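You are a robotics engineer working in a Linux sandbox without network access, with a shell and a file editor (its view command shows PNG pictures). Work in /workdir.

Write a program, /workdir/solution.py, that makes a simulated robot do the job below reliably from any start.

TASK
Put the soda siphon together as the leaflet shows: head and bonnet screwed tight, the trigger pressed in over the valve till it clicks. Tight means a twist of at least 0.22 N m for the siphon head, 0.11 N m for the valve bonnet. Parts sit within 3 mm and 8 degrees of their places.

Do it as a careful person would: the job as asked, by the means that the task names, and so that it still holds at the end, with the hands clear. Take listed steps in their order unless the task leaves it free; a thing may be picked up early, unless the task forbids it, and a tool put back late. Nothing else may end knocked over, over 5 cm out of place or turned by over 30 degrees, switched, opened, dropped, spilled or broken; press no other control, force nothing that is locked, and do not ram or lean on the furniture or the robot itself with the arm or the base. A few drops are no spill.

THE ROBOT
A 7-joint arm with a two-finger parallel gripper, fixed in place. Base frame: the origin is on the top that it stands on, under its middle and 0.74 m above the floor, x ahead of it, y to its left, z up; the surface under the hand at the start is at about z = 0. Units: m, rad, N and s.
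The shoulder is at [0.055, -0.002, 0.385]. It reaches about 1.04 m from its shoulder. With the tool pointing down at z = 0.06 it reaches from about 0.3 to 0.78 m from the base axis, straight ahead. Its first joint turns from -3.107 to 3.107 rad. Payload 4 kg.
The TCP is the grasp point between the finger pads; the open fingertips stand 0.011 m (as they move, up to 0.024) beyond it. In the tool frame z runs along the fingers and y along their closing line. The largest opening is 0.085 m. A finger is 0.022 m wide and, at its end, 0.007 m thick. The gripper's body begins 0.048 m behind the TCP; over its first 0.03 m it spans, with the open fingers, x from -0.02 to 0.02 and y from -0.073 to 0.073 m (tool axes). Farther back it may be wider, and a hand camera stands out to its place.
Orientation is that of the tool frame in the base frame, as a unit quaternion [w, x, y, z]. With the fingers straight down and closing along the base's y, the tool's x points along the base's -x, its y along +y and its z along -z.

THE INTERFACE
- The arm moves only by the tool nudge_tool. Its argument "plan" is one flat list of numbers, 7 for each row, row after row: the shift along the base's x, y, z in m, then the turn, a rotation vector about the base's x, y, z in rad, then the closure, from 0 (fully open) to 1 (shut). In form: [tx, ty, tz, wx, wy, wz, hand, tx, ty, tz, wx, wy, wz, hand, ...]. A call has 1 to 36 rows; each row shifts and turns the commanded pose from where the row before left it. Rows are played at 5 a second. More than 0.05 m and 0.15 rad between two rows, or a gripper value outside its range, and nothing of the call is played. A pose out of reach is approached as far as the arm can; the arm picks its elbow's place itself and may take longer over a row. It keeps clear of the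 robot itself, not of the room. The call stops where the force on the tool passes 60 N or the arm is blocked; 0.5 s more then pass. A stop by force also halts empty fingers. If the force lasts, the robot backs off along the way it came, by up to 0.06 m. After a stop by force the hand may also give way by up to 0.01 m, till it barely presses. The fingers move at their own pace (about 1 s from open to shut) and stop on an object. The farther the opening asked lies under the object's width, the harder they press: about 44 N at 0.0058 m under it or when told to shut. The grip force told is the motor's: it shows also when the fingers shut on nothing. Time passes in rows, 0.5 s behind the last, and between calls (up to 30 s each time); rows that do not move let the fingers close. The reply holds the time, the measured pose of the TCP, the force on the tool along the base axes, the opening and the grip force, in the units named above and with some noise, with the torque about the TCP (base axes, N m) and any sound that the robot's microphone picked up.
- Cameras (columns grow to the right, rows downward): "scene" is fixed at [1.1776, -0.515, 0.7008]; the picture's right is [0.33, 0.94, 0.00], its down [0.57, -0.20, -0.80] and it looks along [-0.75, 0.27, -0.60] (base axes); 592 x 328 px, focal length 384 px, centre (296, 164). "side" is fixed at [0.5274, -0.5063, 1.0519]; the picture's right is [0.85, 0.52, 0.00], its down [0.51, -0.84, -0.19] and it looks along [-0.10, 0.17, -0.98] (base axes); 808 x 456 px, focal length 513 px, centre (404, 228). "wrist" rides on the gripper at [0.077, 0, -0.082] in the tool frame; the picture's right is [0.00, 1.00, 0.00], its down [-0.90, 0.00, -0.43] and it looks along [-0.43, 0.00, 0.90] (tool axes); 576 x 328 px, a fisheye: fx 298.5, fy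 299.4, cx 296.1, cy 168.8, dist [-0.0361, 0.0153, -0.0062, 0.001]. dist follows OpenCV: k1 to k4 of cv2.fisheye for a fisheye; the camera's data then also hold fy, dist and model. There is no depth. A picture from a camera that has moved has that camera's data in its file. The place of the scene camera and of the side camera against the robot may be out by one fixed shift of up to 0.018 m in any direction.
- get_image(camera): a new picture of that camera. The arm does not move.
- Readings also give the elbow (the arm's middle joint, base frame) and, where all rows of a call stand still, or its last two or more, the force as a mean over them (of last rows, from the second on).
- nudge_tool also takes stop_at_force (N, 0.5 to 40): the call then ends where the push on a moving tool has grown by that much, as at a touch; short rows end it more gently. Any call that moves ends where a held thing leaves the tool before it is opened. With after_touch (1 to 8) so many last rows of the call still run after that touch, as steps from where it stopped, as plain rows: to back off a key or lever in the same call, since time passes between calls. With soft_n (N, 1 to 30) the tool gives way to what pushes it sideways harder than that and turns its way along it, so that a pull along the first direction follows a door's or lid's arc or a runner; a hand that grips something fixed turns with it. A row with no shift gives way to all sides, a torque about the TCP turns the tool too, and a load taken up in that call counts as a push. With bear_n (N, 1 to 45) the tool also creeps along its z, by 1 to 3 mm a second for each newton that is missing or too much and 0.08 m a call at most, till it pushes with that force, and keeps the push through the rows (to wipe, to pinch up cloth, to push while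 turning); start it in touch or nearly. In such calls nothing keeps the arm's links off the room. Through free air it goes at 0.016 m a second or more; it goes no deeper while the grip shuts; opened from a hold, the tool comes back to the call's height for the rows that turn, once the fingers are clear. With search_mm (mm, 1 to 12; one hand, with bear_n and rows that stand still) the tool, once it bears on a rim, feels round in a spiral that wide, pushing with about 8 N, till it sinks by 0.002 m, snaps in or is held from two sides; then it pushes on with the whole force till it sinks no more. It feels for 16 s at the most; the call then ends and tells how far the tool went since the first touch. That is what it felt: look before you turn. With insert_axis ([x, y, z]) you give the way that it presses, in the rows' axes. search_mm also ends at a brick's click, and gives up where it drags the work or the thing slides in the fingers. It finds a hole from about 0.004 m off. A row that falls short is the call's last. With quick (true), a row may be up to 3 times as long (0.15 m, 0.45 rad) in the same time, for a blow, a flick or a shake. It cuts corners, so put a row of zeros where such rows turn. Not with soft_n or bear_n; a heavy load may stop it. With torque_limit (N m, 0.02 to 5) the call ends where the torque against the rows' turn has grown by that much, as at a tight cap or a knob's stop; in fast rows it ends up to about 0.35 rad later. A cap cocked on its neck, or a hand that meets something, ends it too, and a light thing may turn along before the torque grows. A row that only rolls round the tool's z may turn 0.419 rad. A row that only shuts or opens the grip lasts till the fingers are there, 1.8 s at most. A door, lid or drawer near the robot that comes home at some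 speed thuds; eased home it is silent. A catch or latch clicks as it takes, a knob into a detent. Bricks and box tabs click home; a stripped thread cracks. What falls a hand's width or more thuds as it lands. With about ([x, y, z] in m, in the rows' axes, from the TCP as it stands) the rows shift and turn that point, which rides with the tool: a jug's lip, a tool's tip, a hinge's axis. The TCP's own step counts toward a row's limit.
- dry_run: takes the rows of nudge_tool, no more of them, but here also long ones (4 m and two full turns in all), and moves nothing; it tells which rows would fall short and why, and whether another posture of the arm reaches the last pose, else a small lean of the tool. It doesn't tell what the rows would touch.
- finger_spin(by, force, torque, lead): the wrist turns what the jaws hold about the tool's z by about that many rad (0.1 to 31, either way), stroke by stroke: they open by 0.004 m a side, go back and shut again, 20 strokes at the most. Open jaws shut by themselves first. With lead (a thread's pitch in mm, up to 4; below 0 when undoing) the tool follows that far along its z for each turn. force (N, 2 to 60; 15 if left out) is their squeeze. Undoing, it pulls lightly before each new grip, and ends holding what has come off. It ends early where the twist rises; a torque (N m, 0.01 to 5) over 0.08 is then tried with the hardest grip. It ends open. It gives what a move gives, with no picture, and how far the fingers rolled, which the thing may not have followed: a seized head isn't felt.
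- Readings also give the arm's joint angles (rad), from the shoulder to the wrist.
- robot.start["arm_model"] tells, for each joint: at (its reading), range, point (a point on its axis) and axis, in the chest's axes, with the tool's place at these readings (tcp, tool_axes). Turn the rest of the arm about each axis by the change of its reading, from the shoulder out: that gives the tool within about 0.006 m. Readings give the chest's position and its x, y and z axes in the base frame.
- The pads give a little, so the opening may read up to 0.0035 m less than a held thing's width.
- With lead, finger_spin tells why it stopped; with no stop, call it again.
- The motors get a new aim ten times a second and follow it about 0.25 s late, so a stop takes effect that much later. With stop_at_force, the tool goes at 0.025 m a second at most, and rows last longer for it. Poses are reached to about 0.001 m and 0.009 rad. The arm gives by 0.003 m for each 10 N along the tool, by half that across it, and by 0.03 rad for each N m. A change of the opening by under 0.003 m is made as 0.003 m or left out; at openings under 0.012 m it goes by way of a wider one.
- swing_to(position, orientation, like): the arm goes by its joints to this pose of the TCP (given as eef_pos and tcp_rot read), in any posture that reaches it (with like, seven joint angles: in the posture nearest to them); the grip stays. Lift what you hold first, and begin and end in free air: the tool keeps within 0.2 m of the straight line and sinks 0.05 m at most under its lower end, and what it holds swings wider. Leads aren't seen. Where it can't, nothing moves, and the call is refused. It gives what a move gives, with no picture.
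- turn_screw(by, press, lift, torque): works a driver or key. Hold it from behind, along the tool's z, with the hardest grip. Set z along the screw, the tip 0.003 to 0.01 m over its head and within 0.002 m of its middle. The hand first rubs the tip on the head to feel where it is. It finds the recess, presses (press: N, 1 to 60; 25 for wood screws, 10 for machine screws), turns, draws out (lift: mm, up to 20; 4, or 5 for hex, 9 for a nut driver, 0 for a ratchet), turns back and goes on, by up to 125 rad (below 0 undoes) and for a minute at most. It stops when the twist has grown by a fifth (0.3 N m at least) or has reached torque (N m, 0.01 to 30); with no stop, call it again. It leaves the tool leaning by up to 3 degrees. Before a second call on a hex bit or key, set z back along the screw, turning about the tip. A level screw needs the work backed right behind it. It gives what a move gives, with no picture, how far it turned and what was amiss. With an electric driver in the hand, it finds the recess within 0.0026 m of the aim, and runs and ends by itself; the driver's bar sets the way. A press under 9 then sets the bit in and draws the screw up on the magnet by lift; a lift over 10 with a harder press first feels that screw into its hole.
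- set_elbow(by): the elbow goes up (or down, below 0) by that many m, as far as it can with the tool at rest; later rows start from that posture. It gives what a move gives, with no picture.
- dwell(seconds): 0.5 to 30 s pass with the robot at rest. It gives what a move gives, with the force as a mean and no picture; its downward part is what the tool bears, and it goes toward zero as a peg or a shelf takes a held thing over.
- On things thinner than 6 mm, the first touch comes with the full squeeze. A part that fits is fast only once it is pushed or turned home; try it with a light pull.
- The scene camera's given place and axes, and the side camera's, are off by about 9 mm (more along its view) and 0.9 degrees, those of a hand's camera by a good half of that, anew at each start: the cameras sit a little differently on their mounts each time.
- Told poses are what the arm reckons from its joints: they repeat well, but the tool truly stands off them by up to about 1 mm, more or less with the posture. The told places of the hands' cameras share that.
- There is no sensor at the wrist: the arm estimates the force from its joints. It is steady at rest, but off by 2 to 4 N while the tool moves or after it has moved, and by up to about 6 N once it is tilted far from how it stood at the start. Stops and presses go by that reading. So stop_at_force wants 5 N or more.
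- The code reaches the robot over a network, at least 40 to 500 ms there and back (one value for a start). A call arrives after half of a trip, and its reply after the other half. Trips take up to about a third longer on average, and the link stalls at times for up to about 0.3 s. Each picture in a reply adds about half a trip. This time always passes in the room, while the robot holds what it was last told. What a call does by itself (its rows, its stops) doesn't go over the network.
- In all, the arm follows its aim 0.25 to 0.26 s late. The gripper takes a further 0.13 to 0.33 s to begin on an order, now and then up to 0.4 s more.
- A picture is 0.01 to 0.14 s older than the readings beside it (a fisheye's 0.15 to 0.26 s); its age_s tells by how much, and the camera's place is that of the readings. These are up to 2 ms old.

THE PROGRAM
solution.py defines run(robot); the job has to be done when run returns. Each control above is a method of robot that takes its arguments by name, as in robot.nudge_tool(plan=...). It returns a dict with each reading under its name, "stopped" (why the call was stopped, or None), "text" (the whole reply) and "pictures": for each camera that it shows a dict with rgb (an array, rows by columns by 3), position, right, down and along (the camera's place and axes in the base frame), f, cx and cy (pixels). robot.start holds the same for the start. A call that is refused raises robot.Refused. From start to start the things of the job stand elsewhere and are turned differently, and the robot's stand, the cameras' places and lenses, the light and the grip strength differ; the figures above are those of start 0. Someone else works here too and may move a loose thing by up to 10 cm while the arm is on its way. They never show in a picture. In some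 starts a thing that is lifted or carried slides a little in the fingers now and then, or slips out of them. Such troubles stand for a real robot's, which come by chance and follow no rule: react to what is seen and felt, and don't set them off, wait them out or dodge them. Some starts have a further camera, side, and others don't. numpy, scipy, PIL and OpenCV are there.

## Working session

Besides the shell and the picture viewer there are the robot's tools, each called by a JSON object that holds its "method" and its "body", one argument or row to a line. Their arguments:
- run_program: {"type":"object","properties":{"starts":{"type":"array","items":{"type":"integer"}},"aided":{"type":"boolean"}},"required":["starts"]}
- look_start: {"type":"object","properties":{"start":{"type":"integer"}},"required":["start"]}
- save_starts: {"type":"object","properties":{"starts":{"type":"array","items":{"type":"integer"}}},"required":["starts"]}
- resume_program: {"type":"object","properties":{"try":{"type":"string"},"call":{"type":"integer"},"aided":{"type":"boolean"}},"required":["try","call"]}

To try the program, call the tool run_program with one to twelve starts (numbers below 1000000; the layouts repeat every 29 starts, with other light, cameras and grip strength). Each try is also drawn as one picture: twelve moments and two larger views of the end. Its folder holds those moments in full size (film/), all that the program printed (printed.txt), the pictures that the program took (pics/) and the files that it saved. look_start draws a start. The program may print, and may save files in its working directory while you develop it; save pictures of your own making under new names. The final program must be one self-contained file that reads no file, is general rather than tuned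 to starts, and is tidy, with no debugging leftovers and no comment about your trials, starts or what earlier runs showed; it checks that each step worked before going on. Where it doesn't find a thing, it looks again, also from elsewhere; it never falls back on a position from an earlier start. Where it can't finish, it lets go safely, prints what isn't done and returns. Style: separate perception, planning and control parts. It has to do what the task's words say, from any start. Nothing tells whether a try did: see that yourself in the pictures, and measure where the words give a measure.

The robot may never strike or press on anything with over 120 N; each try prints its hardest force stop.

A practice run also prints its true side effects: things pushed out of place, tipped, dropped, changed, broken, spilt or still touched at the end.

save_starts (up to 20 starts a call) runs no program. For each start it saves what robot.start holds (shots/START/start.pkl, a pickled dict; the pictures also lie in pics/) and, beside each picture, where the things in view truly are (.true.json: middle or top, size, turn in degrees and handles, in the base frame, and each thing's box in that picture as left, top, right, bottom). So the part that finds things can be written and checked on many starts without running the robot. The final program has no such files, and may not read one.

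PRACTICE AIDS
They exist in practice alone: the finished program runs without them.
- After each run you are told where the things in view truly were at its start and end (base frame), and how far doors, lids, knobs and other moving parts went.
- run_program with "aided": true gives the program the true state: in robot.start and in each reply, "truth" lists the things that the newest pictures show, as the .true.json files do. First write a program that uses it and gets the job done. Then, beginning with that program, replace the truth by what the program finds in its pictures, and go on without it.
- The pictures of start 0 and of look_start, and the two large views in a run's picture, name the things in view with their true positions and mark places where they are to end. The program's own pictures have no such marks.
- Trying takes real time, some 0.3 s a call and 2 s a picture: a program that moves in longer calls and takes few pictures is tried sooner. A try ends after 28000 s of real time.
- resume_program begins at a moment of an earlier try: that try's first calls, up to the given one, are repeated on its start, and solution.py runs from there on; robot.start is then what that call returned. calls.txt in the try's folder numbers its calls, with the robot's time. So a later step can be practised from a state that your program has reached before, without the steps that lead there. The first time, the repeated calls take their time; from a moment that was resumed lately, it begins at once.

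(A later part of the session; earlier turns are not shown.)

{"method": "run_program", "body": {
  "starts": [150,151,152,153,154,155,156,157,158,159,160,161]
}}

```text
start 150: the program ran to its end; ended at 918 s after 369 calls; force stops 0; side effects: none; picture: runs/056_start150/film.png
truly, at the start (base frame, m): dip tube middle [0.209, -0.197, 0.078], turned 31.0 degrees; neck seal middle [0.261, -0.166, 0.027], turned 31.0 degrees; valve stem middle [0.517, -0.026, 0.023], turned 111.0 degrees; valve spring middle [0.751, -0.194, 0.012], turned 136.0 degrees; siphon head middle [0.845, -0.174, 0.016], turned -84.0 degrees; valve bonnet middle [0.44, -0.346, 0.011], turned -55.0 degrees; siphon trigger middle [0.682, -0.278, 0.019], turned -140.0 degrees; siphon bottle middle [0.45, -0.14, 0.078], turned 0.0 degrees; parts board middle [0.261, -0.166, 0.036], turned 31.0 degrees; parts board middle [0.626, -0.229, 0.017], turned -19.0 degrees; leaflet middle [0.389, 0.131, 0.133], turned 1.0 degrees
truly, at the end (base frame, m): dip tube middle [0.45, -0.14, 0.106], turned 51.0 degrees; neck seal middle [0.451, -0.141, 0.16], turned 58.0 degrees; valve spring middle [0.45, -0.14, 0.196], turned 18.0 degrees; siphon head middle [0.439, -0.138, 0.172], turned 170.0 degrees; valve bonnet middle [0.45, -0.14, 0.203], turned -157.0 degrees; siphon trigger middle [0.484, -0.146, 0.206], turned 170.0 degrees; siphon bottle middle [0.45, -0.14, 0.078], turned 1.0 degrees; parts board middle [0.626, -0.229, 0.017], turned -19.0 degrees; leaflet middle [0.389, 0.131, 0.133], turned 1.0 degrees; parts board middle [0.261, -0.166, 0.036], turned 31.0 degrees
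The head: it slipped out of the fingers.
The head: it slipped out of the fingers.
The siphon is put together.

start 151: the program ran to its end; ended at 840 s after 325 calls; force stops 0; side effects: none; picture: runs/056_start151/film.png
truly, at the start (base frame, m): dip tube middle [0.831, 0.051, 0.078], turned -179.0 degrees; neck seal middle [0.771, 0.05, 0.027], turned -179.0 degrees; valve stem middle [0.732, -0.039, 0.023], turned 76.0 degrees; valve spring middle [0.609, 0.021, 0.012], turned 81.0 degrees; siphon head middle [0.319, 0.188, 0.016], turned 157.0 degrees; valve bonnet middle [0.444, -0.094, 0.011], turned -138.0 degrees; siphon trigger middle [0.46, 0.131, 0.007], turned -165.0 degrees; siphon bottle middle [0.5, 0.04, 0.078], turned 180.0 degrees; parts board middle [0.771, 0.05, 0.036], turned -179.0 degrees; leaflet middle [0.55, -0.251, 0.133], turned -176.0 degrees; parts board middle [0.26, 0.0, 0.017], turned 180.0 degrees
truly, at the end (base frame, m): dip tube middle [0.5, 0.039, 0.106], turned 26.0 degrees; neck seal middle [0.501, 0.039, 0.16], turned 44.0 degrees; valve stem middle [0.5, 0.04, 0.2], turned 143.0 degrees; valve spring middle [0.499, 0.04, 0.196], turned 137.0 degrees; siphon head middle [0.509, 0.046, 0.172], turned 35.0 degrees; valve bonnet middle [0.5, 0.04, 0.203], turned -65.0 degrees; siphon trigger middle [0.471, 0.02, 0.206], turned 36.0 degrees; siphon bottle middle [0.5, 0.04, 0.078], turned 179.0 degrees; leaflet middle [0.55, -0.251, 0.133], turned -176.0 degrees; parts board middle [0.26, 0.0, 0.017], turned 180.0 degrees
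The siphon is put together.

start 152: the program ran to its end; ended at 927 s after 362 calls; force stops 0; side effects: none; picture: runs/056_start152/film.png
truly, at the start (base frame, m): dip tube middle [0.021, -0.238, 0.078], turned -32.0 degrees; neck seal middle [0.072, -0.27, 0.027], turned -32.0 degrees; valve stem middle [0.133, -0.262, 0.035], turned -113.0 degrees; valve spring middle [0.264, -0.597, 0.012], turned -109.0 degrees; siphon head middle [0.431, -0.73, 0.016], turned 114.0 degrees; valve bonnet middle [0.155, -0.555, 0.011], turned -83.0 degrees; siphon trigger middle [0.376, -0.47, 0.007], turned 26.0 degrees; parts board middle [0.072, -0.27, 0.036], turned -32.0 degrees; siphon bottle middle [0.255, -0.453, 0.078], turned -45.0 degrees
truly, at the end (base frame, m): dip tube middle [0.255, -0.453, 0.106], turned 8.0 degrees; neck seal middle [0.255, -0.453, 0.16], turned 45.0 degrees; valve stem middle [0.255, -0.453, 0.2], turned -13.0 degrees; valve spring middle [0.254, -0.452, 0.196], turned -34.0 degrees; siphon head middle [0.251, -0.442, 0.172], turned 109.0 degrees; valve bonnet middle [0.255, -0.453, 0.203], turned 66.0 degrees; siphon trigger middle [0.266, -0.486, 0.206], turned 110.0 degrees; siphon bottle middle [0.255, -0.453, 0.078], turned -45.0 degrees; leaflet middle [0.436, -0.214, 0.133], turned -53.0 degrees; parts board middle [0.453, -0.594, 0.017], turned -45.0 degrees
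The spring: the fingers closed to 9.9 mm on it.
The siphon is put together.

start 153: the program ran to its end; ended at 998 s after 354 calls; force stops 0; side effects: none; picture: runs/056_start153/film.png
truly, at the start (base frame, m): dip tube middle [0.208, -0.304, 0.078], turned -18.0 degrees; neck seal middle [0.265, -0.323, 0.027], turned -18.0 degrees; valve stem middle [0.351, -0.321, 0.035], turned 16.0 degrees; valve spring middle [0.676, -0.377, 0.012], turned 101.0 degrees; siphon head middle [0.453, -0.408, 0.016], turned -25.0 degrees; valve bonnet middle [0.608, -0.192, 0.011], turned -32.0 degrees; siphon trigger middle [0.607, -0.341, 0.007], turned 50.0 degrees; leaflet middle [0.4, 0.05, 0.133], turned -1.0 degrees; siphon bottle middle [0.5, -0.24, 0.078], turned 0.0 degrees; parts board middle [0.74, -0.2, 0.017], turned 0.0 degrees
truly, at the end (base frame, m): dip tube middle [0.5, -0.24, 0.106], turned 11.0 degrees; neck seal middle [0.5, -0.24, 0.16], turned 10.0 degrees; valve stem middle [0.5, -0.241, 0.2], turned 164.0 degrees; valve spring middle [0.5, -0.24, 0.196], turned -107.0 degrees; siphon head middle [0.49, -0.235, 0.172], turned 155.0 degrees; valve bonnet middle [0.5, -0.24, 0.203], turned 160.0 degrees; siphon trigger middle [0.532, -0.255, 0.206], turned 155.0 degrees; siphon bottle middle [0.5, -0.24, 0.078], turned 1.0 degrees; parts board middle [0.74, -0.2, 0.017], turned 0.0 degrees; leaflet middle [0.4, 0.05, 0.133], turned -1.0 degrees
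The trigger: no free way was found.
The siphon is put together.

start 154: the program ran to its end; ended at 950 s after 342 calls; force stops 0; side effects: none; picture: runs/056_start154/film.png
truly, at the start (base frame, m): dip tube middle [0.163, -0.252, 0.078], turned -21.0 degrees; neck seal middle [0.219, -0.273, 0.027], turned -21.0 degrees; valve stem middle [0.069, -0.338, 0.023], turned 88.0 degrees; valve spring middle [0.27, -0.142, 0.012], turned -106.0 degrees; siphon head middle [0.485, -0.392, 0.016], turned -66.0 degrees; valve bonnet middle [0.499, -0.283, 0.011], turned -14.0 degrees; siphon trigger middle [0.694, -0.31, 0.007], turned 123.0 degrees; siphon bottle middle [0.4, -0.24, 0.078], turned 0.0 degrees; leaflet middle [0.487, 0.037, 0.133], turned 3.0 degrees; parts board middle [0.64, -0.2, 0.017], turned 0.0 degrees; parts board middle [0.219, -0.273, 0.036], turned -21.0 degrees
truly, at the end (base frame, m): dip tube middle [0.4, -0.24, 0.106], turned 4.0 degrees; neck seal middle [0.401, -0.24, 0.16], turned 44.0 degrees; valve stem middle [0.4, -0.24, 0.2], turned -113.0 degrees; valve spring middle [0.4, -0.24, 0.196], turned -92.0 degrees; siphon head middle [0.392, -0.232, 0.172], turned 137.0 degrees; valve bonnet middle [0.4, -0.24, 0.203], turned 167.0 degrees; siphon trigger middle [0.425, -0.264, 0.206], turned 137.0 degrees; siphon bottle middle [0.4, -0.24, 0.078], turned -1.0 degrees; leaflet middle [0.487, 0.037, 0.133], turned 3.0 degrees; parts board middle [0.219, -0.273, 0.036], turned -21.0 degrees; parts board middle [0.64, -0.2, 0.017], turned 0.0 degrees
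The bonnet: it no longer lies where it was seen.
The siphon is put together.

start 155: the program ran to its end; ended at 817 s after 314 calls; force stops 0; side effects: none; picture: runs/056_start155/film.png
truly, at the start (base frame, m): dip tube middle [0.163, -0.261, 0.078], turned 33.0 degrees; neck seal middle [0.213, -0.228, 0.027], turned 33.0 degrees; valve stem middle [0.219, -0.291, 0.023], turned -114.0 degrees; valve spring middle [0.745, -0.36, 0.012], turned 0.0 degrees; siphon head middle [0.321, -0.407, 0.016], turned -32.0 degrees; valve bonnet middle [0.504, -0.165, 0.011], turned -54.0 degrees; siphon trigger middle [0.703, -0.32, 0.007], turned 160.0 degrees; siphon bottle middle [0.4, -0.24, 0.078], turned 0.0 degrees; parts board middle [0.213, -0.228, 0.036], turned 33.0 degrees; leaflet middle [0.457, 0.032, 0.133], turned 8.0 degrees; parts board middle [0.64, -0.2, 0.017], turned 0.0 degrees
truly, at the end (base frame, m): dip tube middle [0.4, -0.241, 0.106], turned 51.0 degrees; neck seal middle [0.4, -0.242, 0.16], turned 57.0 degrees; valve stem middle [0.4, -0.24, 0.2], turned 73.0 degrees; valve spring middle [0.399, -0.24, 0.196], turned -158.0 degrees; siphon head middle [0.391, -0.234, 0.172], turned 143.0 degrees; valve bonnet middle [0.4, -0.24, 0.203], turned 62.0 degrees; siphon trigger middle [0.428, -0.261, 0.206], turned 143.0 degrees; siphon bottle middle [0.4, -0.24, 0.078], turned -1.0 degrees; leaflet middle [0.457, 0.032, 0.133], turned 8.0 degrees; parts board middle [0.213, -0.228, 0.036], turned 33.0 degrees; parts board middle [0.64, -0.2, 0.017], turned 0.0 degrees
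The siphon is put together.

start 156: the program ran to its end; ended at 892 s after 382 calls; force stops 0; side effects: none; picture: runs/056_start156/film.png
truly, at the start (base frame, m): dip tube middle [0.117, -0.308, 0.078], turned 34.0 degrees; neck seal middle [0.167, -0.275, 0.027], turned 34.0 degrees; valve stem middle [0.216, -0.295, 0.035], turned -116.0 degrees; valve spring middle [0.789, -0.24, 0.012], turned 99.0 degrees; siphon head middle [0.393, -0.299, 0.016], turned -24.0 degrees; valve bonnet middle [0.53, -0.301, 0.011], turned 114.0 degrees; siphon trigger middle [0.581, -0.21, 0.007], turned -111.0 degrees; siphon bottle middle [0.4, -0.14, 0.078], turned 0.0 degrees; parts board middle [0.64, -0.1, 0.017], turned 0.0 degrees; leaflet middle [0.383, 0.139, 0.133], turned 8.0 degrees
truly, at the end (base frame, m): dip tube middle [0.399, -0.14, 0.106], turned -4.0 degrees; neck seal middle [0.4, -0.14, 0.16], turned 145.0 degrees; valve stem middle [0.4, -0.141, 0.2], turned -157.0 degrees; valve spring middle [0.401, -0.14, 0.196], turned -24.0 degrees; siphon head middle [0.389, -0.137, 0.172], turned 165.0 degrees; valve bonnet middle [0.4, -0.14, 0.203], turned 120.0 degrees; siphon trigger middle [0.434, -0.149, 0.206], turned 166.0 degrees; siphon bottle middle [0.4, -0.14, 0.078], turned -1.0 degrees; leaflet middle [0.383, 0.139, 0.133], turned 8.0 degrees; parts board middle [0.64, -0.1, 0.017], turned 0.0 degrees
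The tube: it slipped out of the fingers.
The spring: the fingers closed to 10.0 mm on it.
The siphon is put together.

start 157: the program ran to its end; ended at 918 s after 335 calls; force stops 0; side effects: none; picture: runs/056_start157/film.png
truly, at the start (base frame, m): dip tube middle [0.822, 0.181, 0.078], turned -168.0 degrees; neck seal middle [0.763, 0.169, 0.027], turned -168.0 degrees; valve stem middle [0.563, 0.097, 0.023], turned -30.0 degrees; valve spring middle [0.3, 0.276, 0.012], turned 145.0 degrees; siphon head middle [0.443, 0.33, 0.016], turned 45.0 degrees; valve bonnet middle [0.246, 0.375, 0.011], turned 28.0 degrees; siphon trigger middle [0.168, 0.345, 0.007], turned -13.0 degrees; leaflet middle [0.637, -0.115, 0.133], turned 168.0 degrees; siphon bottle middle [0.55, 0.19, 0.078], turned 180.0 degrees
truly, at the end (base frame, m): dip tube middle [0.549, 0.19, 0.106], turned 1.0 degrees; neck seal middle [0.55, 0.19, 0.16], turned 151.0 degrees; valve stem middle [0.551, 0.19, 0.2], turned 24.0 degrees; valve spring middle [0.55, 0.19, 0.196], turned 161.0 degrees; siphon head middle [0.557, 0.199, 0.172], turned 50.0 degrees; valve bonnet middle [0.55, 0.19, 0.203], turned 115.0 degrees; siphon trigger middle [0.528, 0.163, 0.206], turned 50.0 degrees; siphon bottle middle [0.55, 0.19, 0.078], turned 179.0 degrees; leaflet middle [0.637, -0.115, 0.133], turned 168.0 degrees; parts board middle [0.31, 0.15, 0.017], turned 180.0 degrees; parts board middle [0.763, 0.169, 0.036], turned -168.0 degrees
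The siphon is put together.

start 158: the program ran to its end; ended at 993 s after 349 calls; force stops 0; side effects: none; picture: runs/056_start158/film.png
truly, at the start (base frame, m): dip tube middle [0.24, -0.409, 0.078], turned 35.0 degrees; neck seal middle [0.289, -0.375, 0.027], turned 35.0 degrees; valve stem middle [0.253, -0.347, 0.035], turned 37.0 degrees; valve spring middle [0.586, -0.218, 0.012], turned -54.0 degrees; siphon head middle [0.546, -0.329, 0.016], turned -106.0 degrees; valve bonnet middle [0.653, -0.339, 0.011], turned 135.0 degrees; siphon trigger middle [0.676, -0.433, 0.007], turned -92.0 degrees; siphon bottle middle [0.45, -0.24, 0.078], turned 0.0 degrees; leaflet middle [0.482, 0.053, 0.133], turned 14.0 degrees; parts board middle [0.69, -0.2, 0.017], turned 0.0 degrees; parts board middle [0.289, -0.375, 0.036], turned 35.0 degrees
truly, at the end (base frame, m): dip tube middle [0.451, -0.24, 0.106], turned 46.0 degrees; neck seal middle [0.451, -0.241, 0.16], turned 46.0 degrees; valve stem middle [0.45, -0.24, 0.2], turned -134.0 degrees; valve spring middle [0.45, -0.241, 0.196], turned 174.0 degrees; siphon head middle [0.44, -0.236, 0.172], turned 159.0 degrees; valve bonnet middle [0.45, -0.24, 0.203], turned 34.0 degrees; siphon trigger middle [0.483, -0.253, 0.206], turned 159.0 degrees; siphon bottle middle [0.45, -0.24, 0.078], turned -1.0 degrees; leaflet middle [0.482, 0.053, 0.133], turned 14.0 degrees; parts board middle [0.69, -0.2, 0.017], turned 0.0 degrees; parts board middle [0.289, -0.375, 0.036], turned 35.0 degrees
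The siphon is put together.

start 159: the program ran to its end; ended at 872 s after 341 calls; force stops 0; side effects: none; picture: runs/056_start159/film.png
truly, at the start (base frame, m): dip tube middle [0.278, -0.252, 0.078], turned -12.0 degrees; neck seal middle [0.336, -0.265, 0.027], turned -12.0 degrees; valve stem middle [0.485, -0.272, 0.023], turned -114.0 degrees; valve spring middle [0.551, -0.316, 0.012], turned -150.0 degrees; siphon head middle [0.62, -0.298, 0.016], turned 84.0 degrees; valve bonnet middle [0.619, -0.168, 0.011], turned -14.0 degrees; siphon trigger middle [0.786, -0.106, 0.018], turned -173.0 degrees; leaflet middle [0.549, 0.172, 0.133], turned 12.0 degrees; siphon bottle middle [0.5, -0.14, 0.078], turned 0.0 degrees; parts board middle [0.786, -0.137, 0.017], turned -25.0 degrees
truly, at the end (base frame, m): dip tube middle [0.5, -0.14, 0.106], turned 21.0 degrees; neck seal middle [0.5, -0.14, 0.16], turned 10.0 degrees; valve stem middle [0.499, -0.14, 0.2], turned 106.0 degrees; siphon head middle [0.489, -0.139, 0.172], turned 172.0 degrees; valve bonnet middle [0.5, -0.14, 0.203], turned -161.0 degrees; siphon trigger middle [0.535, -0.145, 0.206], turned 173.0 degrees; siphon bottle middle [0.5, -0.14, 0.078], turned -1.0 degrees; leaflet middle [0.549, 0.172, 0.133], turned 12.0 degrees; parts board middle [0.336, -0.265, 0.036], turned -12.0 degrees
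The siphon is put together.

start 160: the program ran to its end; ended at 839 s after 350 calls; force stops 0; side effects: none; picture: runs/056_start160/film.png
truly, at the start (base frame, m): dip tube middle [0.215, -0.308, 0.078], turned 6.0 degrees; neck seal middle [0.274, -0.302, 0.027], turned 6.0 degrees; valve stem middle [0.397, -0.312, 0.023], turned -46.0 degrees; valve spring middle [0.531, -0.404, 0.012], turned -44.0 degrees; siphon head middle [0.676, -0.313, 0.016], turned 160.0 degrees; valve bonnet middle [0.572, -0.349, 0.011], turned 166.0 degrees; siphon trigger middle [0.844, -0.321, 0.007], turned -166.0 degrees; parts board middle [0.274, -0.302, 0.036], turned 6.0 degrees; siphon bottle middle [0.5, -0.24, 0.078], turned 0.0 degrees
truly, at the end (base frame, m): dip tube middle [0.5, -0.241, 0.106], turned 42.0 degrees; neck seal middle [0.5, -0.241, 0.16], turned 31.0 degrees; valve stem middle [0.5, -0.24, 0.2], turned 162.0 degrees; valve spring middle [0.5, -0.24, 0.196], turned 85.0 degrees; siphon head middle [0.49, -0.236, 0.172], turned 157.0 degrees; valve bonnet middle [0.5, -0.24, 0.203], turned 22.0 degrees; siphon trigger middle [0.532, -0.254, 0.206], turned 157.0 degrees; siphon bottle middle [0.5, -0.24, 0.078], turned -1.0 degrees; leaflet middle [0.489, 0.035, 0.133], turned -19.0 degrees; parts board middle [0.74, -0.2, 0.017], turned 0.0 degrees
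The bonnet: the fingers closed to 24.0 mm on it.
The siphon is put together.

start 161: the program ran to its end; ended at 916 s after 361 calls; force stops 0; side effects: none; picture: runs/056_start161/film.png
truly, at the start (base frame, m): dip tube middle [0.158, -0.219, 0.078], turned -38.0 degrees; neck seal middle [0.205, -0.256, 0.027], turned -38.0 degrees; valve stem middle [0.191, -0.593, 0.023], turned -63.0 degrees; valve spring middle [0.382, -0.605, 0.012], turned -162.0 degrees; siphon head middle [0.318, -0.653, 0.016], turned -67.0 degrees; valve bonnet middle [0.377, -0.546, 0.011], turned 152.0 degrees; siphon trigger middle [0.599, -0.546, 0.012], turned 2.0 degrees
truly, at the end (base frame, m): dip tube middle [0.29, -0.417, 0.106], turned -5.0 degrees; neck seal middle [0.29, -0.417, 0.16], turned 35.0 degrees; valve stem middle [0.29, -0.417, 0.2], turned 57.0 degrees; valve spring middle [0.29, -0.417, 0.196], turned -52.0 degrees; siphon head middle [0.284, -0.408, 0.172], turned 122.0 degrees; valve bonnet middle [0.29, -0.417, 0.203], turned -91.0 degrees; siphon trigger middle [0.308, -0.447, 0.206], turned 122.0 degrees; siphon bottle middle [0.29, -0.417, 0.078], turned -46.0 degrees; leaflet middle [0.404, -0.189, 0.133], turned -49.0 degrees; parts board middle [0.205, -0.256, 0.036], turned -38.0 degrees; parts board middle [0.521, -0.535, 0.017], turned -66.0 degrees
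The siphon is put together.
```

View /workdir/runs/056_start150/film.png

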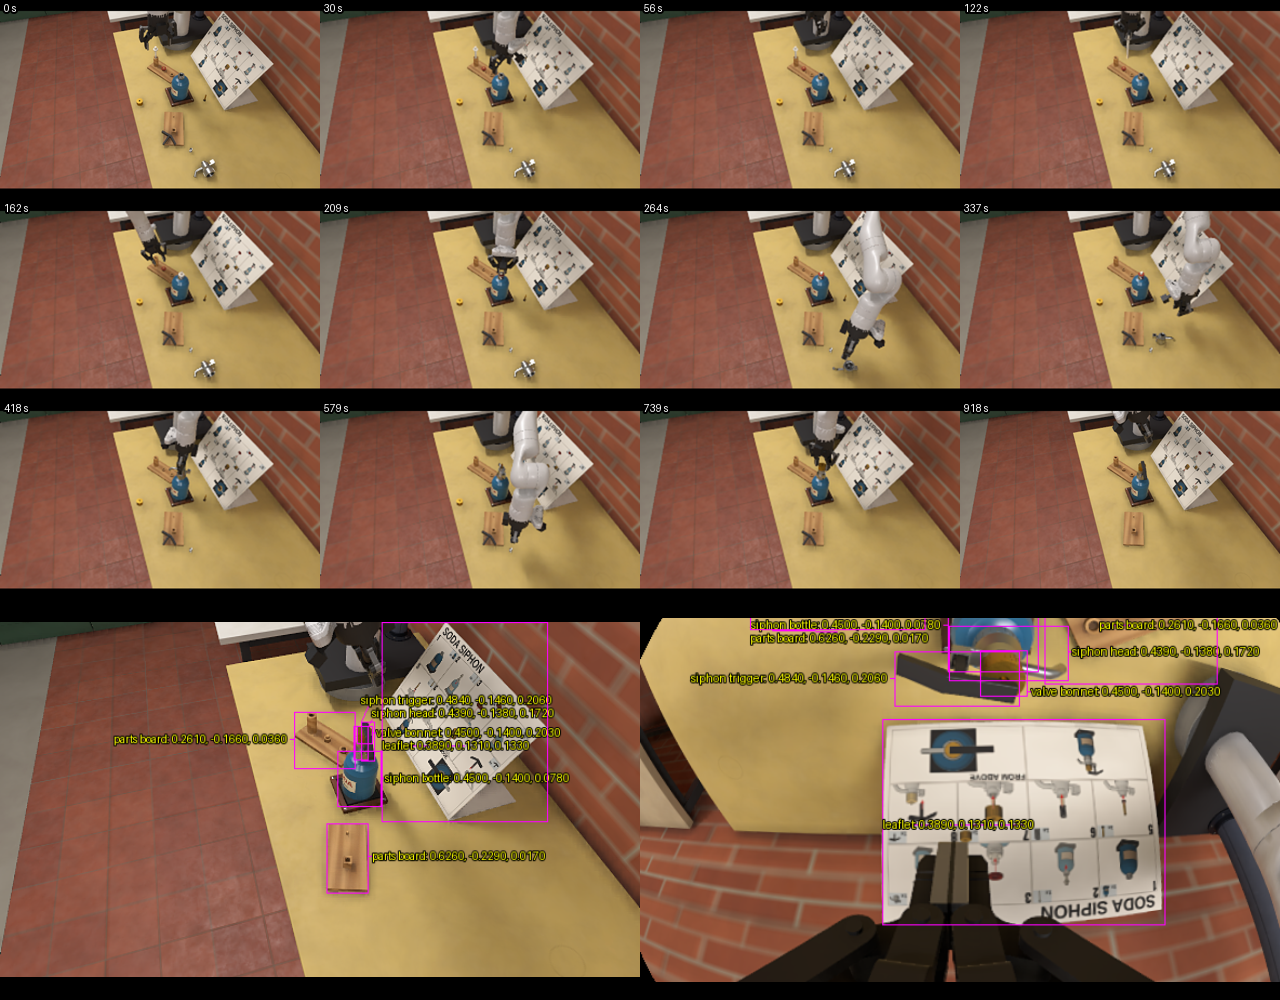

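View /workdir/runs/056_start159/film.png

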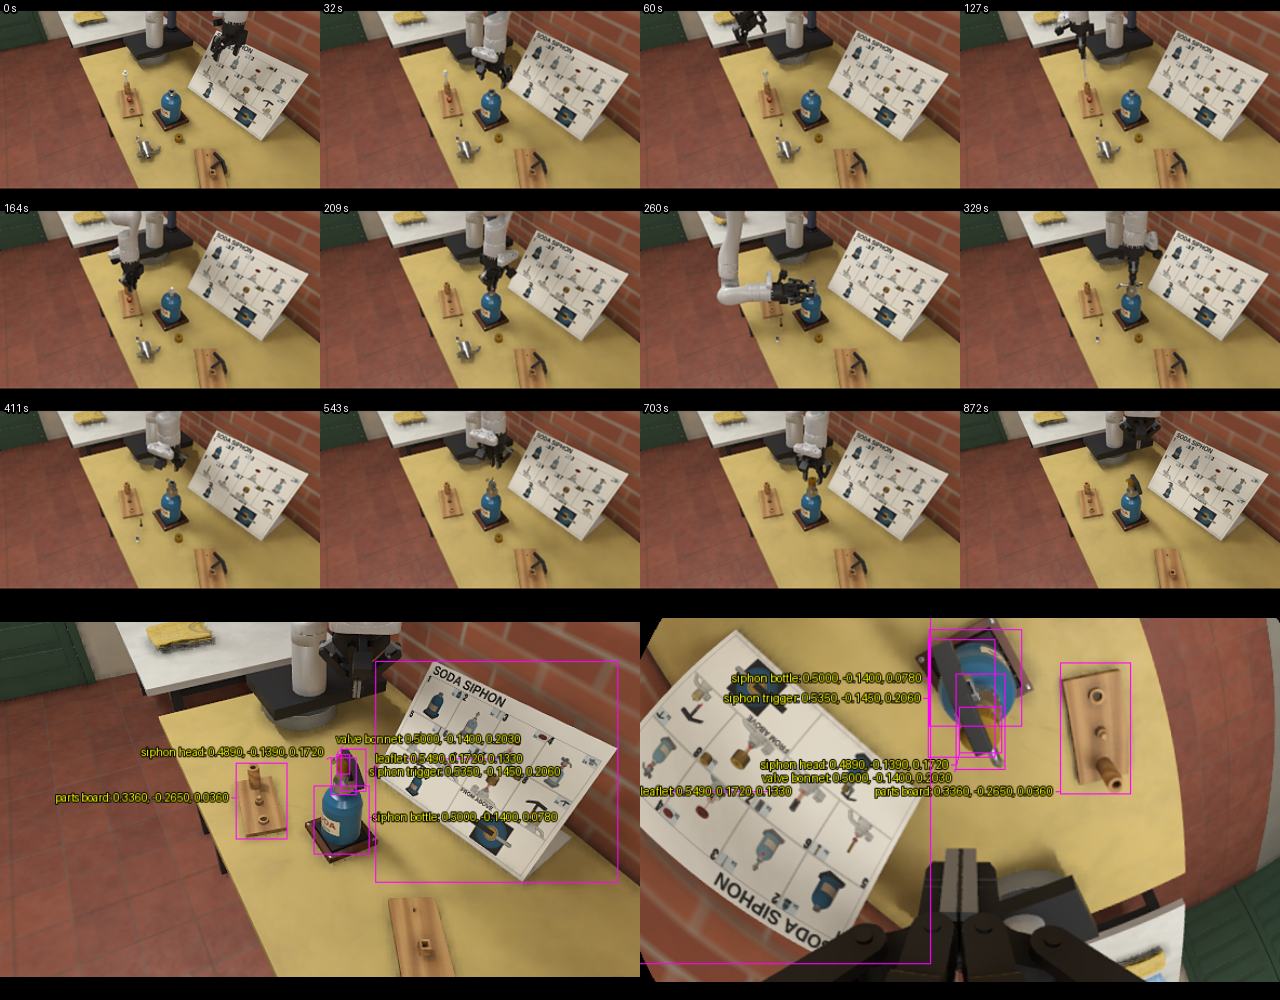

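```bash
cd /workdir; ls runs/056_start150 runs/056_start150/film; cat tmp/u.py; cat runs/056_start150/printed.txt; sed -n 1,5p runs/056_start150/calls.txt; cat src/e3_job.py
```

```text
runs/056_start150:
calls.txt
film
film.png
pics
printed.txt
solution.py

runs/056_start150/film:
00_0s.png
01_30s.png
02_56s.png
03_122s.png
04_162s.png
05_209s.png
06_264s.png
07_337s.png
08_418s.png
09_579s.png
10_739s.png
11_918s.png
# pictures of an untraced run: u.py RUN from to
import glob,cv2,numpy as np,sys
run=sys.argv[1]; a,b=int(sys.argv[2]),int(sys.argv[3])
fs=[f for f in sorted(glob.glob(f'runs/{run}/pics/*.png')) if '/000_' not in f]
calls=[l.split() for l in open(f'runs/{run}/calls.txt') if 'get_image' in l]
M={int(c[0]):f for c,f in zip(calls,fs)}; ims=[]
for c in [c for c in sorted(M) if a<=c<=b][:20]:
    im=cv2.resize(cv2.imread(M[c])[:,70:520],None,fx=.8,fy=.8,interpolation=cv2.INTER_AREA); cv2.putText(im,str(c),(4,16),0,.6,(0,255,0),2); ims.append(im)
while len(ims)%4: ims.append(0*ims[0])
cv2.imwrite('tmp/m1.png',np.vstack([np.hstack(ims[i:i+4]) for i in range(0,len(ims),4)])); print(sorted(M))
The head: it slipped out of the fingers.
The head: it slipped out of the fingers.
The siphon is put together.
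1 2.2 s nudge_tool
2 4.3 s swing_to
3 4.4 s get_image
4 9.8 s swing_to
5 9.9 s get_image


class Fitter:
    """Picks parts up and sets them into their places."""

    def __init__(self, arm, mover, lookout):
        self.arm, self.mover, self.lookout, self.world = arm, mover, lookout, lookout.world

    def pick(self, transfer):
        arm, grip, part = self.arm, transfer.grip, transfer.grip.part
        planned = self.world.things[part.name].pose
        arm.set_opening(grip.hold.opening)
        self.mover.travel(transfer.source @ grip.tool @ shift(0, 0, -BACK_OFF), transfer.pick_posture)
        source = self.lookout.confirm(part) @ inverse(planned) @ transfer.source
        is_low = lowest_point(source @ grip.tool, grip.hold.width, margin=0) < part.shape.lowest(source) + 4 * MM
        is_slight = grip.hold.width < 7 * MM or transfer.lift == DRAG_LIFT
        arm.take(source @ grip.tool, grip.hold, BACK_OFF - 10 * MM, skim=is_low and is_slight)
        arm.grip = replace(grip, tool=centred(inverse(source) @ arm.pose, grip.hold))
        del self.world.things[part.name]
        arm.rise(transfer.lift)

    def align(self, target, base):
        """The tool pose that has the held part at a target on a base, by a fresh look at both."""
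        arm, part = self.arm, self.arm.grip.part
        view = self.lookout.view()
        held = self.lookout.held(view)
        arm.grip = replace(arm.grip, tool=inverse(held.pose) @ arm.pose)
        if part.name != "trigger":
            target = pose(turned(held.pose, rotvec_onto(held.pose[:3, 2], target[:3, 2]))[:3, :3], target[:3, 3])
        return shift(self.lookout.drift(base, [view], [held]) if base else 0 * Z) @ target @ arm.grip.tool

    def carry(self, transfer, rise, base):
        """Brings the held part over its target and lines it up. Gives the tool pose that sets it down."""
        arm = self.arm
        self.mover.travel(shift(0, 0, rise) @ transfer.target @ arm.grip.tool, transfer.place_posture)
        for _ in range(3):
            tool = self.align(transfer.target, base)
            above = shift(0, 0, rise) @ tool
            correction = separation(above, arm.pose)
            arm.move(above, step=3 * MM, turn_step=0.04)
            if correction < 2 * MM:
                break
        return tool

    def let_go(self, on_siphon):
        arm, grip = self.arm, self.arm.grip
        self.world.things[grip.part.name] = Thing(grip.part.shape, arm.held, 0 if on_siphon else 3 * MM)
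        withdraw = arm.withdraw_warily if grip.hold.overhung and on_siphon else arm.withdraw
        withdraw(grip.hold.loose, grip.way_out)

    def lay_down(self, transfer):
        """Sets the held part down on the table."""
        self.arm.feel_to(shift(0, 0, -0.5 * MM) @ self.carry(transfer, LAY_RISE, None))
        self.let_go(on_siphon=False)

    def drag(self, transfer):
        """Draws the held part along, just above the table, and sets it down."""
        arm = self.arm
        arm.feel_to(shift((transfer.target - transfer.source)[:3, 3]) @ arm.aim, step=5 * MM, force=8)
        arm.feel_to(shift(0, 0, -max(arm.grip.part.shape.lowest(arm.held), 1 * MM)) @ arm.aim)
        self.let_go(on_siphon=False)

    def insert(self, transfer, base):
        """Lowers the held part onto a base, feeling round for the hole if it catches on the rim."""
        arm, part, entered = self.arm, self.arm.grip.part, 4.5 * MM
        for search in (3, 4, 5):
            tool = self.carry(transfer, part.rise, base)
            short = arm.feel_to(shift(0, 0, -1 * MM) @ tool)
            if short > entered:
                short = arm.feel_to(shift(0, 0, -1 * MM) @ tool, force=7)
            if short > entered:
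                arm.bear_down(8, 2, search_mm=search)
                left = arm.pose[2, 3] - tool[2, 3]
                short = arm.feel_to(shift(0, 0, -1 * MM) @ tool) if entered < left < short - 10 * MM else left
            if short < entered:
                return self.let_go(on_siphon=True)
            arm.rise(tool[2, 3] + part.rise - arm.pose[2, 3])
        raise Setback("it doesn't go in")


class Fastener:
    """Presses and screws home the parts that have been set on the siphon, working from straight above."""

    WRIST_LIMIT = 2.75
    HEAD_PITCH = 2 * MM
    HEAD_LEAD = radians(22)     # how far a head turns past the yaw that it was started at

    def __init__(self, arm, mover, lookout, handler):
        self.arm, self.mover, self.lookout, self.handler = arm, mover, lookout, handler
        self.planner, self.world = handler.planner, lookout.world
        self.head_started = False

    def come_over(self, point, opening, yaws, twist=0):
        """Brings the hand over a point, with room for a twist of the wrist. Gives the tool pose at the point."""
        arm, choices = self.arm, []
        for yaw in yaws:
            tool = shift(point) @ pointing_down(yaw)
            found = self.planner.posture([tool @ shift(0, 0, -BACK_OFF), tool], arm.joints)
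            if found:
                choices.append((found[0] + 2 * max(0, abs(found[1][6] - twist) - self.WRIST_LIMIT), tool, found[1]))
        if not choices:
            raise Setback("it can't be reached from above")
        _, tool, posture = min(choices, key=lambda choice: choice[0])
        arm.set_opening(opening)
        self.mover.travel(tool @ shift(0, 0, -BACK_OFF), posture)
        return tool

    def press_seal(self):
        """Pushes the seal down the tube's spigot with both fingertips, one of them on its high side."""
        arm, opening, things = self.arm, 16.5 * MM, self.world.things
        height = PARTS["seal"].seat + 2 * SEAL.half[2] + fingertip(opening)
        across = atan2(things["seal"].pose[1, 2], things["seal"].pose[0, 2]) + pi / 2
        tool = self.come_over([*things["bottle"].middle[:2], height], opening, across + circle(2))
        tool = shift(self.lookout.drift("bottle", [self.lookout.view()])) @ tool
        arm.move(shift(0, 0, 24 * MM) @ tool)
        if arm.feel_to(shift(0, 0, -2 * MM) @ tool, force=10) > 3.5 * MM:
            arm.bear_down(20, 2)
        arm.rise(BACK_OFF)

    def press_trigger(self):
        """Pushes on the trigger, over its peg, with the shut fingertips until it clicks."""
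        arm, trigger = self.arm, self.world.things["trigger"]
        top = apply(trigger.pose, TRIGGER.vertices[:, 2].max() * Z)
        tool = self.come_over(top + fingertip(0) * Z, 0, yaw_of(trigger.pose) + circle(4))
        arm.move(shift(0, 0, 12 * MM) @ tool)
        arm.feel_to(shift(0, 0, -6 * MM) @ tool)
        arm.press_to_click()
        arm.rise(BACK_OFF)

    @cached_property
    def head_start(self):
        """The yaw to start the head at, so that it ends where the trigger can be brought to its socket."""
        things, trigger, yaws = self.world.things, PARTS["trigger"], circle(24)
        side_up = np.sign(things["trigger"].pose[2, 1]) if "trigger" in things else 0
        axis, head = shift(*things["bottle"].pose[:2, 3], 0), things.get("head")
        costs = []
        for yaw in yaws:
            things["head"] = Thing(HEAD, axis @ shift(0, 0, PARTS["head"].seat) @ turn(Z, yaw), 0)
            socket = axis @ shift(0, 0, trigger.release) @ turn(Z, yaw) @ shift(TRIGGER_SOCKET)
            costs.append(self.handler.sideways_cost(trigger, socket, self.arm.joints))
        things["head"] = head
        total = 0
        for side, cost in ((1, np.array(costs)), (-1, np.roll(costs, 12))):
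            total = total + (1 if side == side_up else 0.3) * (cost + 0.5 * (np.roll(cost, 1) + np.roll(cost, -1)))
        return yaws[total.argmin()] + self.HEAD_LEAD

    def head_grip(self):
        """Where the TCP is while the fingers have the head by its body."""
        return self.world.things["head"].pose[:3, 3] + (HEAD_BODY.low + fingertip(HEAD_BODY.width)) * Z

    def aim_head(self, angle):
        """Lifts the gripped head off its thread, turns it and sets it on again."""
        arm, head, seated = self.arm, self.world.things["head"], self.arm.aim
        arm.grip = Grip(PARTS["head"], HEAD_BODY, inverse(head.pose) @ arm.pose)
        if arm.feel_to(shift(0, 0, 10 * MM) @ seated, force=12) < 3 * MM:
            head.pose = head.pose @ turn(Z, -arm.roll(angle, 0.13, torque_limit=0.6))
        arm.feel_to(pose(turned(arm.aim, rotvec_onto(arm.aim[:3, 2], -Z))[:3, :3], seated[:3, 3] - 1 * MM * Z))
        arm.grip = None

    def turn_head(self, angle, step, **options):
        """Turns the gripped head clockwise, stroke by stroke. Tells whether the twist stopped it."""
        arm, head = self.arm, self.world.things["head"]
        while angle > 0.05:
            room = self.WRIST_LIMIT + arm.joints[6]
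            if room < min(angle, 1.0):
                tool = shift(self.head_grip()) @ pointing_down(yaw_of(arm.pose) + pi)
                arm.set_opening(HEAD_BODY.opening)
                arm.rise(26 * MM)
                arm.roll(-pi, 0.35)
                arm.take(tool, HEAD_BODY, 22 * MM)
                continue
            done = arm.roll(min(room, angle), step, **options)
            height = max(head.pose[2, 3] - self.HEAD_PITCH * done / (2 * pi), PARTS["head"].seat)
            head.pose = shift(*head.pose[:2, 3], height) @ turn(Z, yaw_of(head.pose) - done)
            if "torque" in arm.stopped:
                return True
            if arm.stopped or done < 0.02:
                raise Setback(f"it doesn't turn ({arm.stopped})")
            angle -= done
        return False

    def screw_head(self):
        """Turns the head down until the twist rises, then slowly on until it is well tight."""
        arm, yaw = self.arm, yaw_of(self.world.things["head"].pose)
        amiss = 0 if self.head_started else wrap(yaw - self.head_start)
        arm.take(self.come_over(self.head_grip(), HEAD_BODY.opening, yaw + circle(2), amiss), HEAD_BODY, 22 * MM)
        with arm.withdrawing(HEAD_BODY.opening):
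            if abs(amiss) > radians(9):
                self.aim_head(amiss)
            self.head_started = True
            for _ in range(4):
                if not self.turn_head(10 * pi, 0.13, bear_n=6, torque_limit=0.45):
                    break
                if self.turn_head(0.8, 0.03, torque_limit=0.6):
                    return
            raise Setback("it doesn't come tight")

    def screw_bonnet(self):
        """Starts the bonnet with a push, then spins it until the twist has stopped two calls running."""
        arm, bonnet = self.arm, self.world.things["bonnet"]
        hold = PARTS["bonnet"].holds[0]
        point = bonnet.pose[:3, 3] + (hold.low + 2 * MM + fingertip(hold.width)) * Z
        arm.take(self.come_over(point, hold.opening, circle(8), pi), hold, 22 * MM)
        with arm.withdrawing(hold.opening):
            arm.roll(min(pi, self.WRIST_LIMIT + arm.joints[6]), 0.13, bear_n=6, torque_limit=0.45)
            stops = 0
            for _ in range(6):
                arm.spin(by=8, force=15, torque=0.18, lead=1)
                stops = stops + 1 if "torque" in arm.stopped else 0
                if stops == 2:
                    return
            raise Setback("it doesn't come tight")


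class Job:
    """The steps of the leaflet."""

    TRIES, SEARCHES = 12, 2
    AWKWARD = 4.5               # the cost of a transfer over which a way by the table may be the safer one

    def __init__(self, robot):
        self.arm, self.world = Arm(robot), World()
        self.planner = Planner(Kinematics(robot.start), self.world)
        self.mover, self.handler = Mover(self.arm, self.planner), Handler(self.planner)
        self.lookout = Lookout(self.arm, self.mover, self.planner)
        self.fitter = Fitter(self.arm, self.mover, self.lookout)
        self.fastener = Fastener(self.arm, self.mover, self.lookout, self.handler)
        self.loose, self.failed_picks = list(PARTS.values()), 0

    @property
    def base(self):
        """What the next part goes onto."""
        return "bottle" if PARTS["head"] in self.loose else "head"

    def place_of(self, part, height):
        T = self.world.things[self.base].pose
        upright = shift(*T[:2, 3], height) @ turn(Z, yaw_of(T))
        return upright @ shift(TRIGGER_SOCKET) if part.name == "trigger" else upright

    def assemble(self):
        self.mover.rise_clear()
        self.lookout.survey()
        for part in PARTS.values():
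            self.mount(part)
            self.loose.remove(part)

    def mount(self, part):
        """Fits a part. Each round begins with where the part is seen to be, and takes it on from there."""
        fasten = {"seal": self.fastener.press_seal, "head": self.fastener.screw_head,
                  "bonnet": self.fastener.screw_bonnet, "trigger": self.fastener.press_trigger}.get(part.name)
        is_screwed = part.name in ("head", "bonnet")
        at_siphon, fastenings, searches = False, 0, 0
        for _ in range(self.TRIES):
            try:
                if self.arm.grip:
                    self.put_aside()
                    at_siphon = False
                state = self.state_of(part) if at_siphon else "loose"
                is_fast = self.arm.clicked if part.name == "trigger" else fastenings or not is_screwed
                if state == "home" and is_fast:
                    return
                at_siphon = True
                if fasten and state in ("home", "set on") and (is_screwed or fastenings < 2):
                    fasten()
                    fastenings += 1
                else:
                    fastenings = 0
                    self.bring(part, seen=state != "loose")
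            except Setback as setback:
                print(f"The {part.name}: {setback}.")
                at_siphon = self.may_be_on_siphon(part, setback)
                searches += isinstance(setback, Lost)
                if searches == self.SEARCHES:
                    break
        raise Setback(f"the {part.name} couldn't be fitted")

    def may_be_on_siphon(self, part, setback):
        """Whether a part was last known near the siphon's top, or is lost altogether."""
        thing = self.world.things.get(part.name)
        if thing is None and not isinstance(setback, Dropped):
            return True
        last = thing.middle if thing else self.arm.last_drop
        return last[2] > 0.1 and distance(last[:2], self.place_of(part, 0)[:2, 3]) < 0.08

    def state_of(self, part):
        """Whether a part is home on the siphon, only set on it, askew on it or loose."""
        seat, known = self.place_of(part, part.seat), self.world.things.get(part.name)
        if known and part.name == "head":
            seat = pose(turn(Z, yaw_of(known.pose))[:3, :3], seat[:3, 3])
        thing = self.lookout.inspect(part, seat)
        if thing is None:
            return "loose"
        if part.name == "trigger":
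            seat = self.place_of(part, part.seat)
            if not self.arm.clicked and abs(rotvec_between(seat, thing.pose)[2]) > radians(5):
                return "askew"
        above_neck = max(0, PARTS["tube"].entry - part.seat) * Z * (part.name == "tube")
        offset, tilt = apply(thing.pose, above_neck) - apply(seat, above_neck), tilt_of(thing.pose)
        if hypot(*offset[:2]) > 3.5 * MM or tilt > part.most_lean or thing.pose[2, 3] > part.highest:
            return "askew"
        if part.name not in ("seal", "trigger"):
            upright = thing.pose[:3, 3] if part.name == "head" else seat[:3, 3] + offset[2] * Z
            self.world.things[part.name] = Thing(part.shape, shift(upright) @ turn(Z, yaw_of(thing.pose)), 0)
        return "home" if offset[2] < 2 * MM and tilt < radians(7) else "set on"

    def bring(self, part, seen):
        """Takes a part to its place on the siphon, by way of the table if no one grip does for both ends."""
        for _ in range(5):
            thing = self.world.things[part.name] if seen else self.lookout.locate(part, self.loose)
            transfer, put = self.next_move(part, thing.pose)
            try:
                self.fitter.pick(transfer)
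                self.failed_picks = 0
                if put is None:
                    return self.fitter.insert(transfer, "bonnet" if part.name == "trigger" else self.base)
                put(transfer)
            except Setback as setback:
                if not isinstance(setback, Dropped):
                    self.handler.misses[transfer.grip.style] += 1
                    self.failed_picks += self.arm.grip is None
                raise
            seen = False
        raise Setback("it doesn't come to lie so that it can be fitted")

    def next_move(self, part, source):
        """The transfer to make next, and how to put the part on the table unless it goes right onto the siphon."""
        for caution in (1, 0.25):
            self.world.caution = caution
            if moves := self.possible_moves(part, source):
                return min(moves, key=lambda move: move[0])[1:]
        raise Setback("no way was found to take it")

    def possible_moves(self, part, source):
        """Costs, transfers and ways to put down: right onto the siphon, by way of the table, or dragging it free."""
        handler, place, near = self.handler, self.place_of(part, part.release), self.arm.joints
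        if part.name == "head":
            place = shift(place[:3, 3]) @ turn(Z, self.fastener.head_start)
        yaws = circle(1 if part.name == "trigger" else 24)
        targets = np.array([place @ turn(Z, yaw) for yaw in yaws])
        direct = handler.transfer(part, source, targets, 0.4 * (yaws > 0) * (part.name == "head"), part.rise, near)
        moves = [(direct.cost, direct, None)] if direct else []
        if (not direct or direct.cost > self.AWKWARD) and (spots := self.free_spots(part)):
            stopover = handler.stopover(part, source, spots, targets, part.rise, near)
            moves += [(stopover.cost + 0.5, stopover, self.fitter.lay_down)] if stopover else []
        if (not moves or self.failed_picks % 3 == 2) and part.shape.lowest(source) < 1.5 * BOARD_TOP:
            dragging = handler.dragging(part, source, near)
            moves += [(0, dragging, self.fitter.drag)] if dragging else []
        return moves

    def free_spots(self, part):
        """Places on the bare table, well within reach and away from its edge, with room for a part and the hand."""
        world, table = self.world, self.world.table
        spots = [radius * heading(azimuth)
                 for radius in np.arange(0.36, 0.68, 0.03) for azimuth in np.arange(-1.6, 1.6, 0.06)]
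        spots = [spot for spot in spots if table.depth(spot) > 0.07 and world.room_at(spot, part) > 0.04
                 and table.bare_share(spot, 0.06) > 0.85]
        return spaced(sorted(spots, key=lambda spot: -world.openness(spot, part)), 0.1)[:6]

    def put_aside(self):
        """Lays the held part down on a free spot."""
        spots = self.free_spots(self.arm.grip.part)[:3]
        transfer = spots and self.handler.laying(self.arm.grip, spots, self.arm.joints)
        if not transfer:
            raise Setback("no way was found to lay it down")
        self.fitter.lay_down(transfer)

    def leave(self):
        """Lays down whatever is held, and takes the hand clear."""
        if self.arm.grip:
            with suppress(Setback):
                self.put_aside()
        if self.arm.grip:
            with suppress(Setback), self.arm.withdrawing(self.arm.grip.hold.opening):
                self.arm.feel_to(shift(0, 0, -self.arm.grip.part.shape.lowest(self.arm.held)) @ self.arm.aim, 8 * MM)
        with suppress(Setback):
            self.mover.rise_clear()


def run(robot):
    job = Job(robot)
    try:
        job.assemble()
        print("The siphon is put together.")
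    except Exception as trouble:
        print(f"Not finished: {trouble}. Still to be fitted: {', '.join(part.name for part in job.loose)}.")
    job.leave()
```

```bash
cd /workdir && grep -n finger_spin runs/056_start150/calls.txt; grep -n finger_spin runs/056_start159/calls.txt; awk '$2>480 && $2<720 && /get_image/' runs/056_start150/calls.txt | tr '\n' ';'; echo; awk '$2>420 && $2<690 && /get_image/' runs/056_start159/calls.txt | tr '\n' ';'
```

```text
312:312 739.0 s finger_spin
313:313 793.1 s finger_spin
314:314 805.9 s finger_spin
283:283 702.8 s finger_spin
284:284 747.4 s finger_spin
285:285 759.9 s finger_spin
214 504.5 s get_image;216 509.5 s get_image;219 514.6 s get_image;222 524.0 s get_image;226 529.6 s get_image;234 547.2 s get_image;240 557.5 s get_image;242 561.6 s get_image;244 568.2 s get_image;247 572.8 s get_image;252 585.1 s get_image;257 591.7 s get_image;266 607.9 s get_image;272 618.7 s get_image;274 624.8 s get_image;276 631.5 s get_image;279 634.6 s get_image;284 646.6 s get_image;289 652.8 s get_image;297 669.5 s get_image;303 679.9 s get_image;305 686.4 s get_image;
182 424.2 s get_image;185 433.7 s get_image;189 445.0 s get_image;198 463.9 s get_image;204 474.4 s get_image;206 481.5 s get_image;208 487.7 s get_image;211 491.1 s get_image;215 500.8 s get_image;220 507.2 s get_image;229 525.8 s get_image;235 536.6 s get_image;237 542.8 s get_image;239 550.0 s get_image;242 554.7 s get_image;246 565.1 s get_image;250 573.3 s get_image;255 581.4 s get_image;263 600.0 s get_image;269 610.7 s get_image;271 616.9 s get_image;273 623.0 s get_image;276 636.0 s get_image;
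```

```bash
cd /workdir && python tmp/u.py 056_start150 234 305 >/dev/null && cp tmp/m1.png tmp/chk150.png && python tmp/u.py 056_start159 198 276 > /dev/null && cp tmp/m1.png tmp/chk159.png
```

```text
(no output)
```

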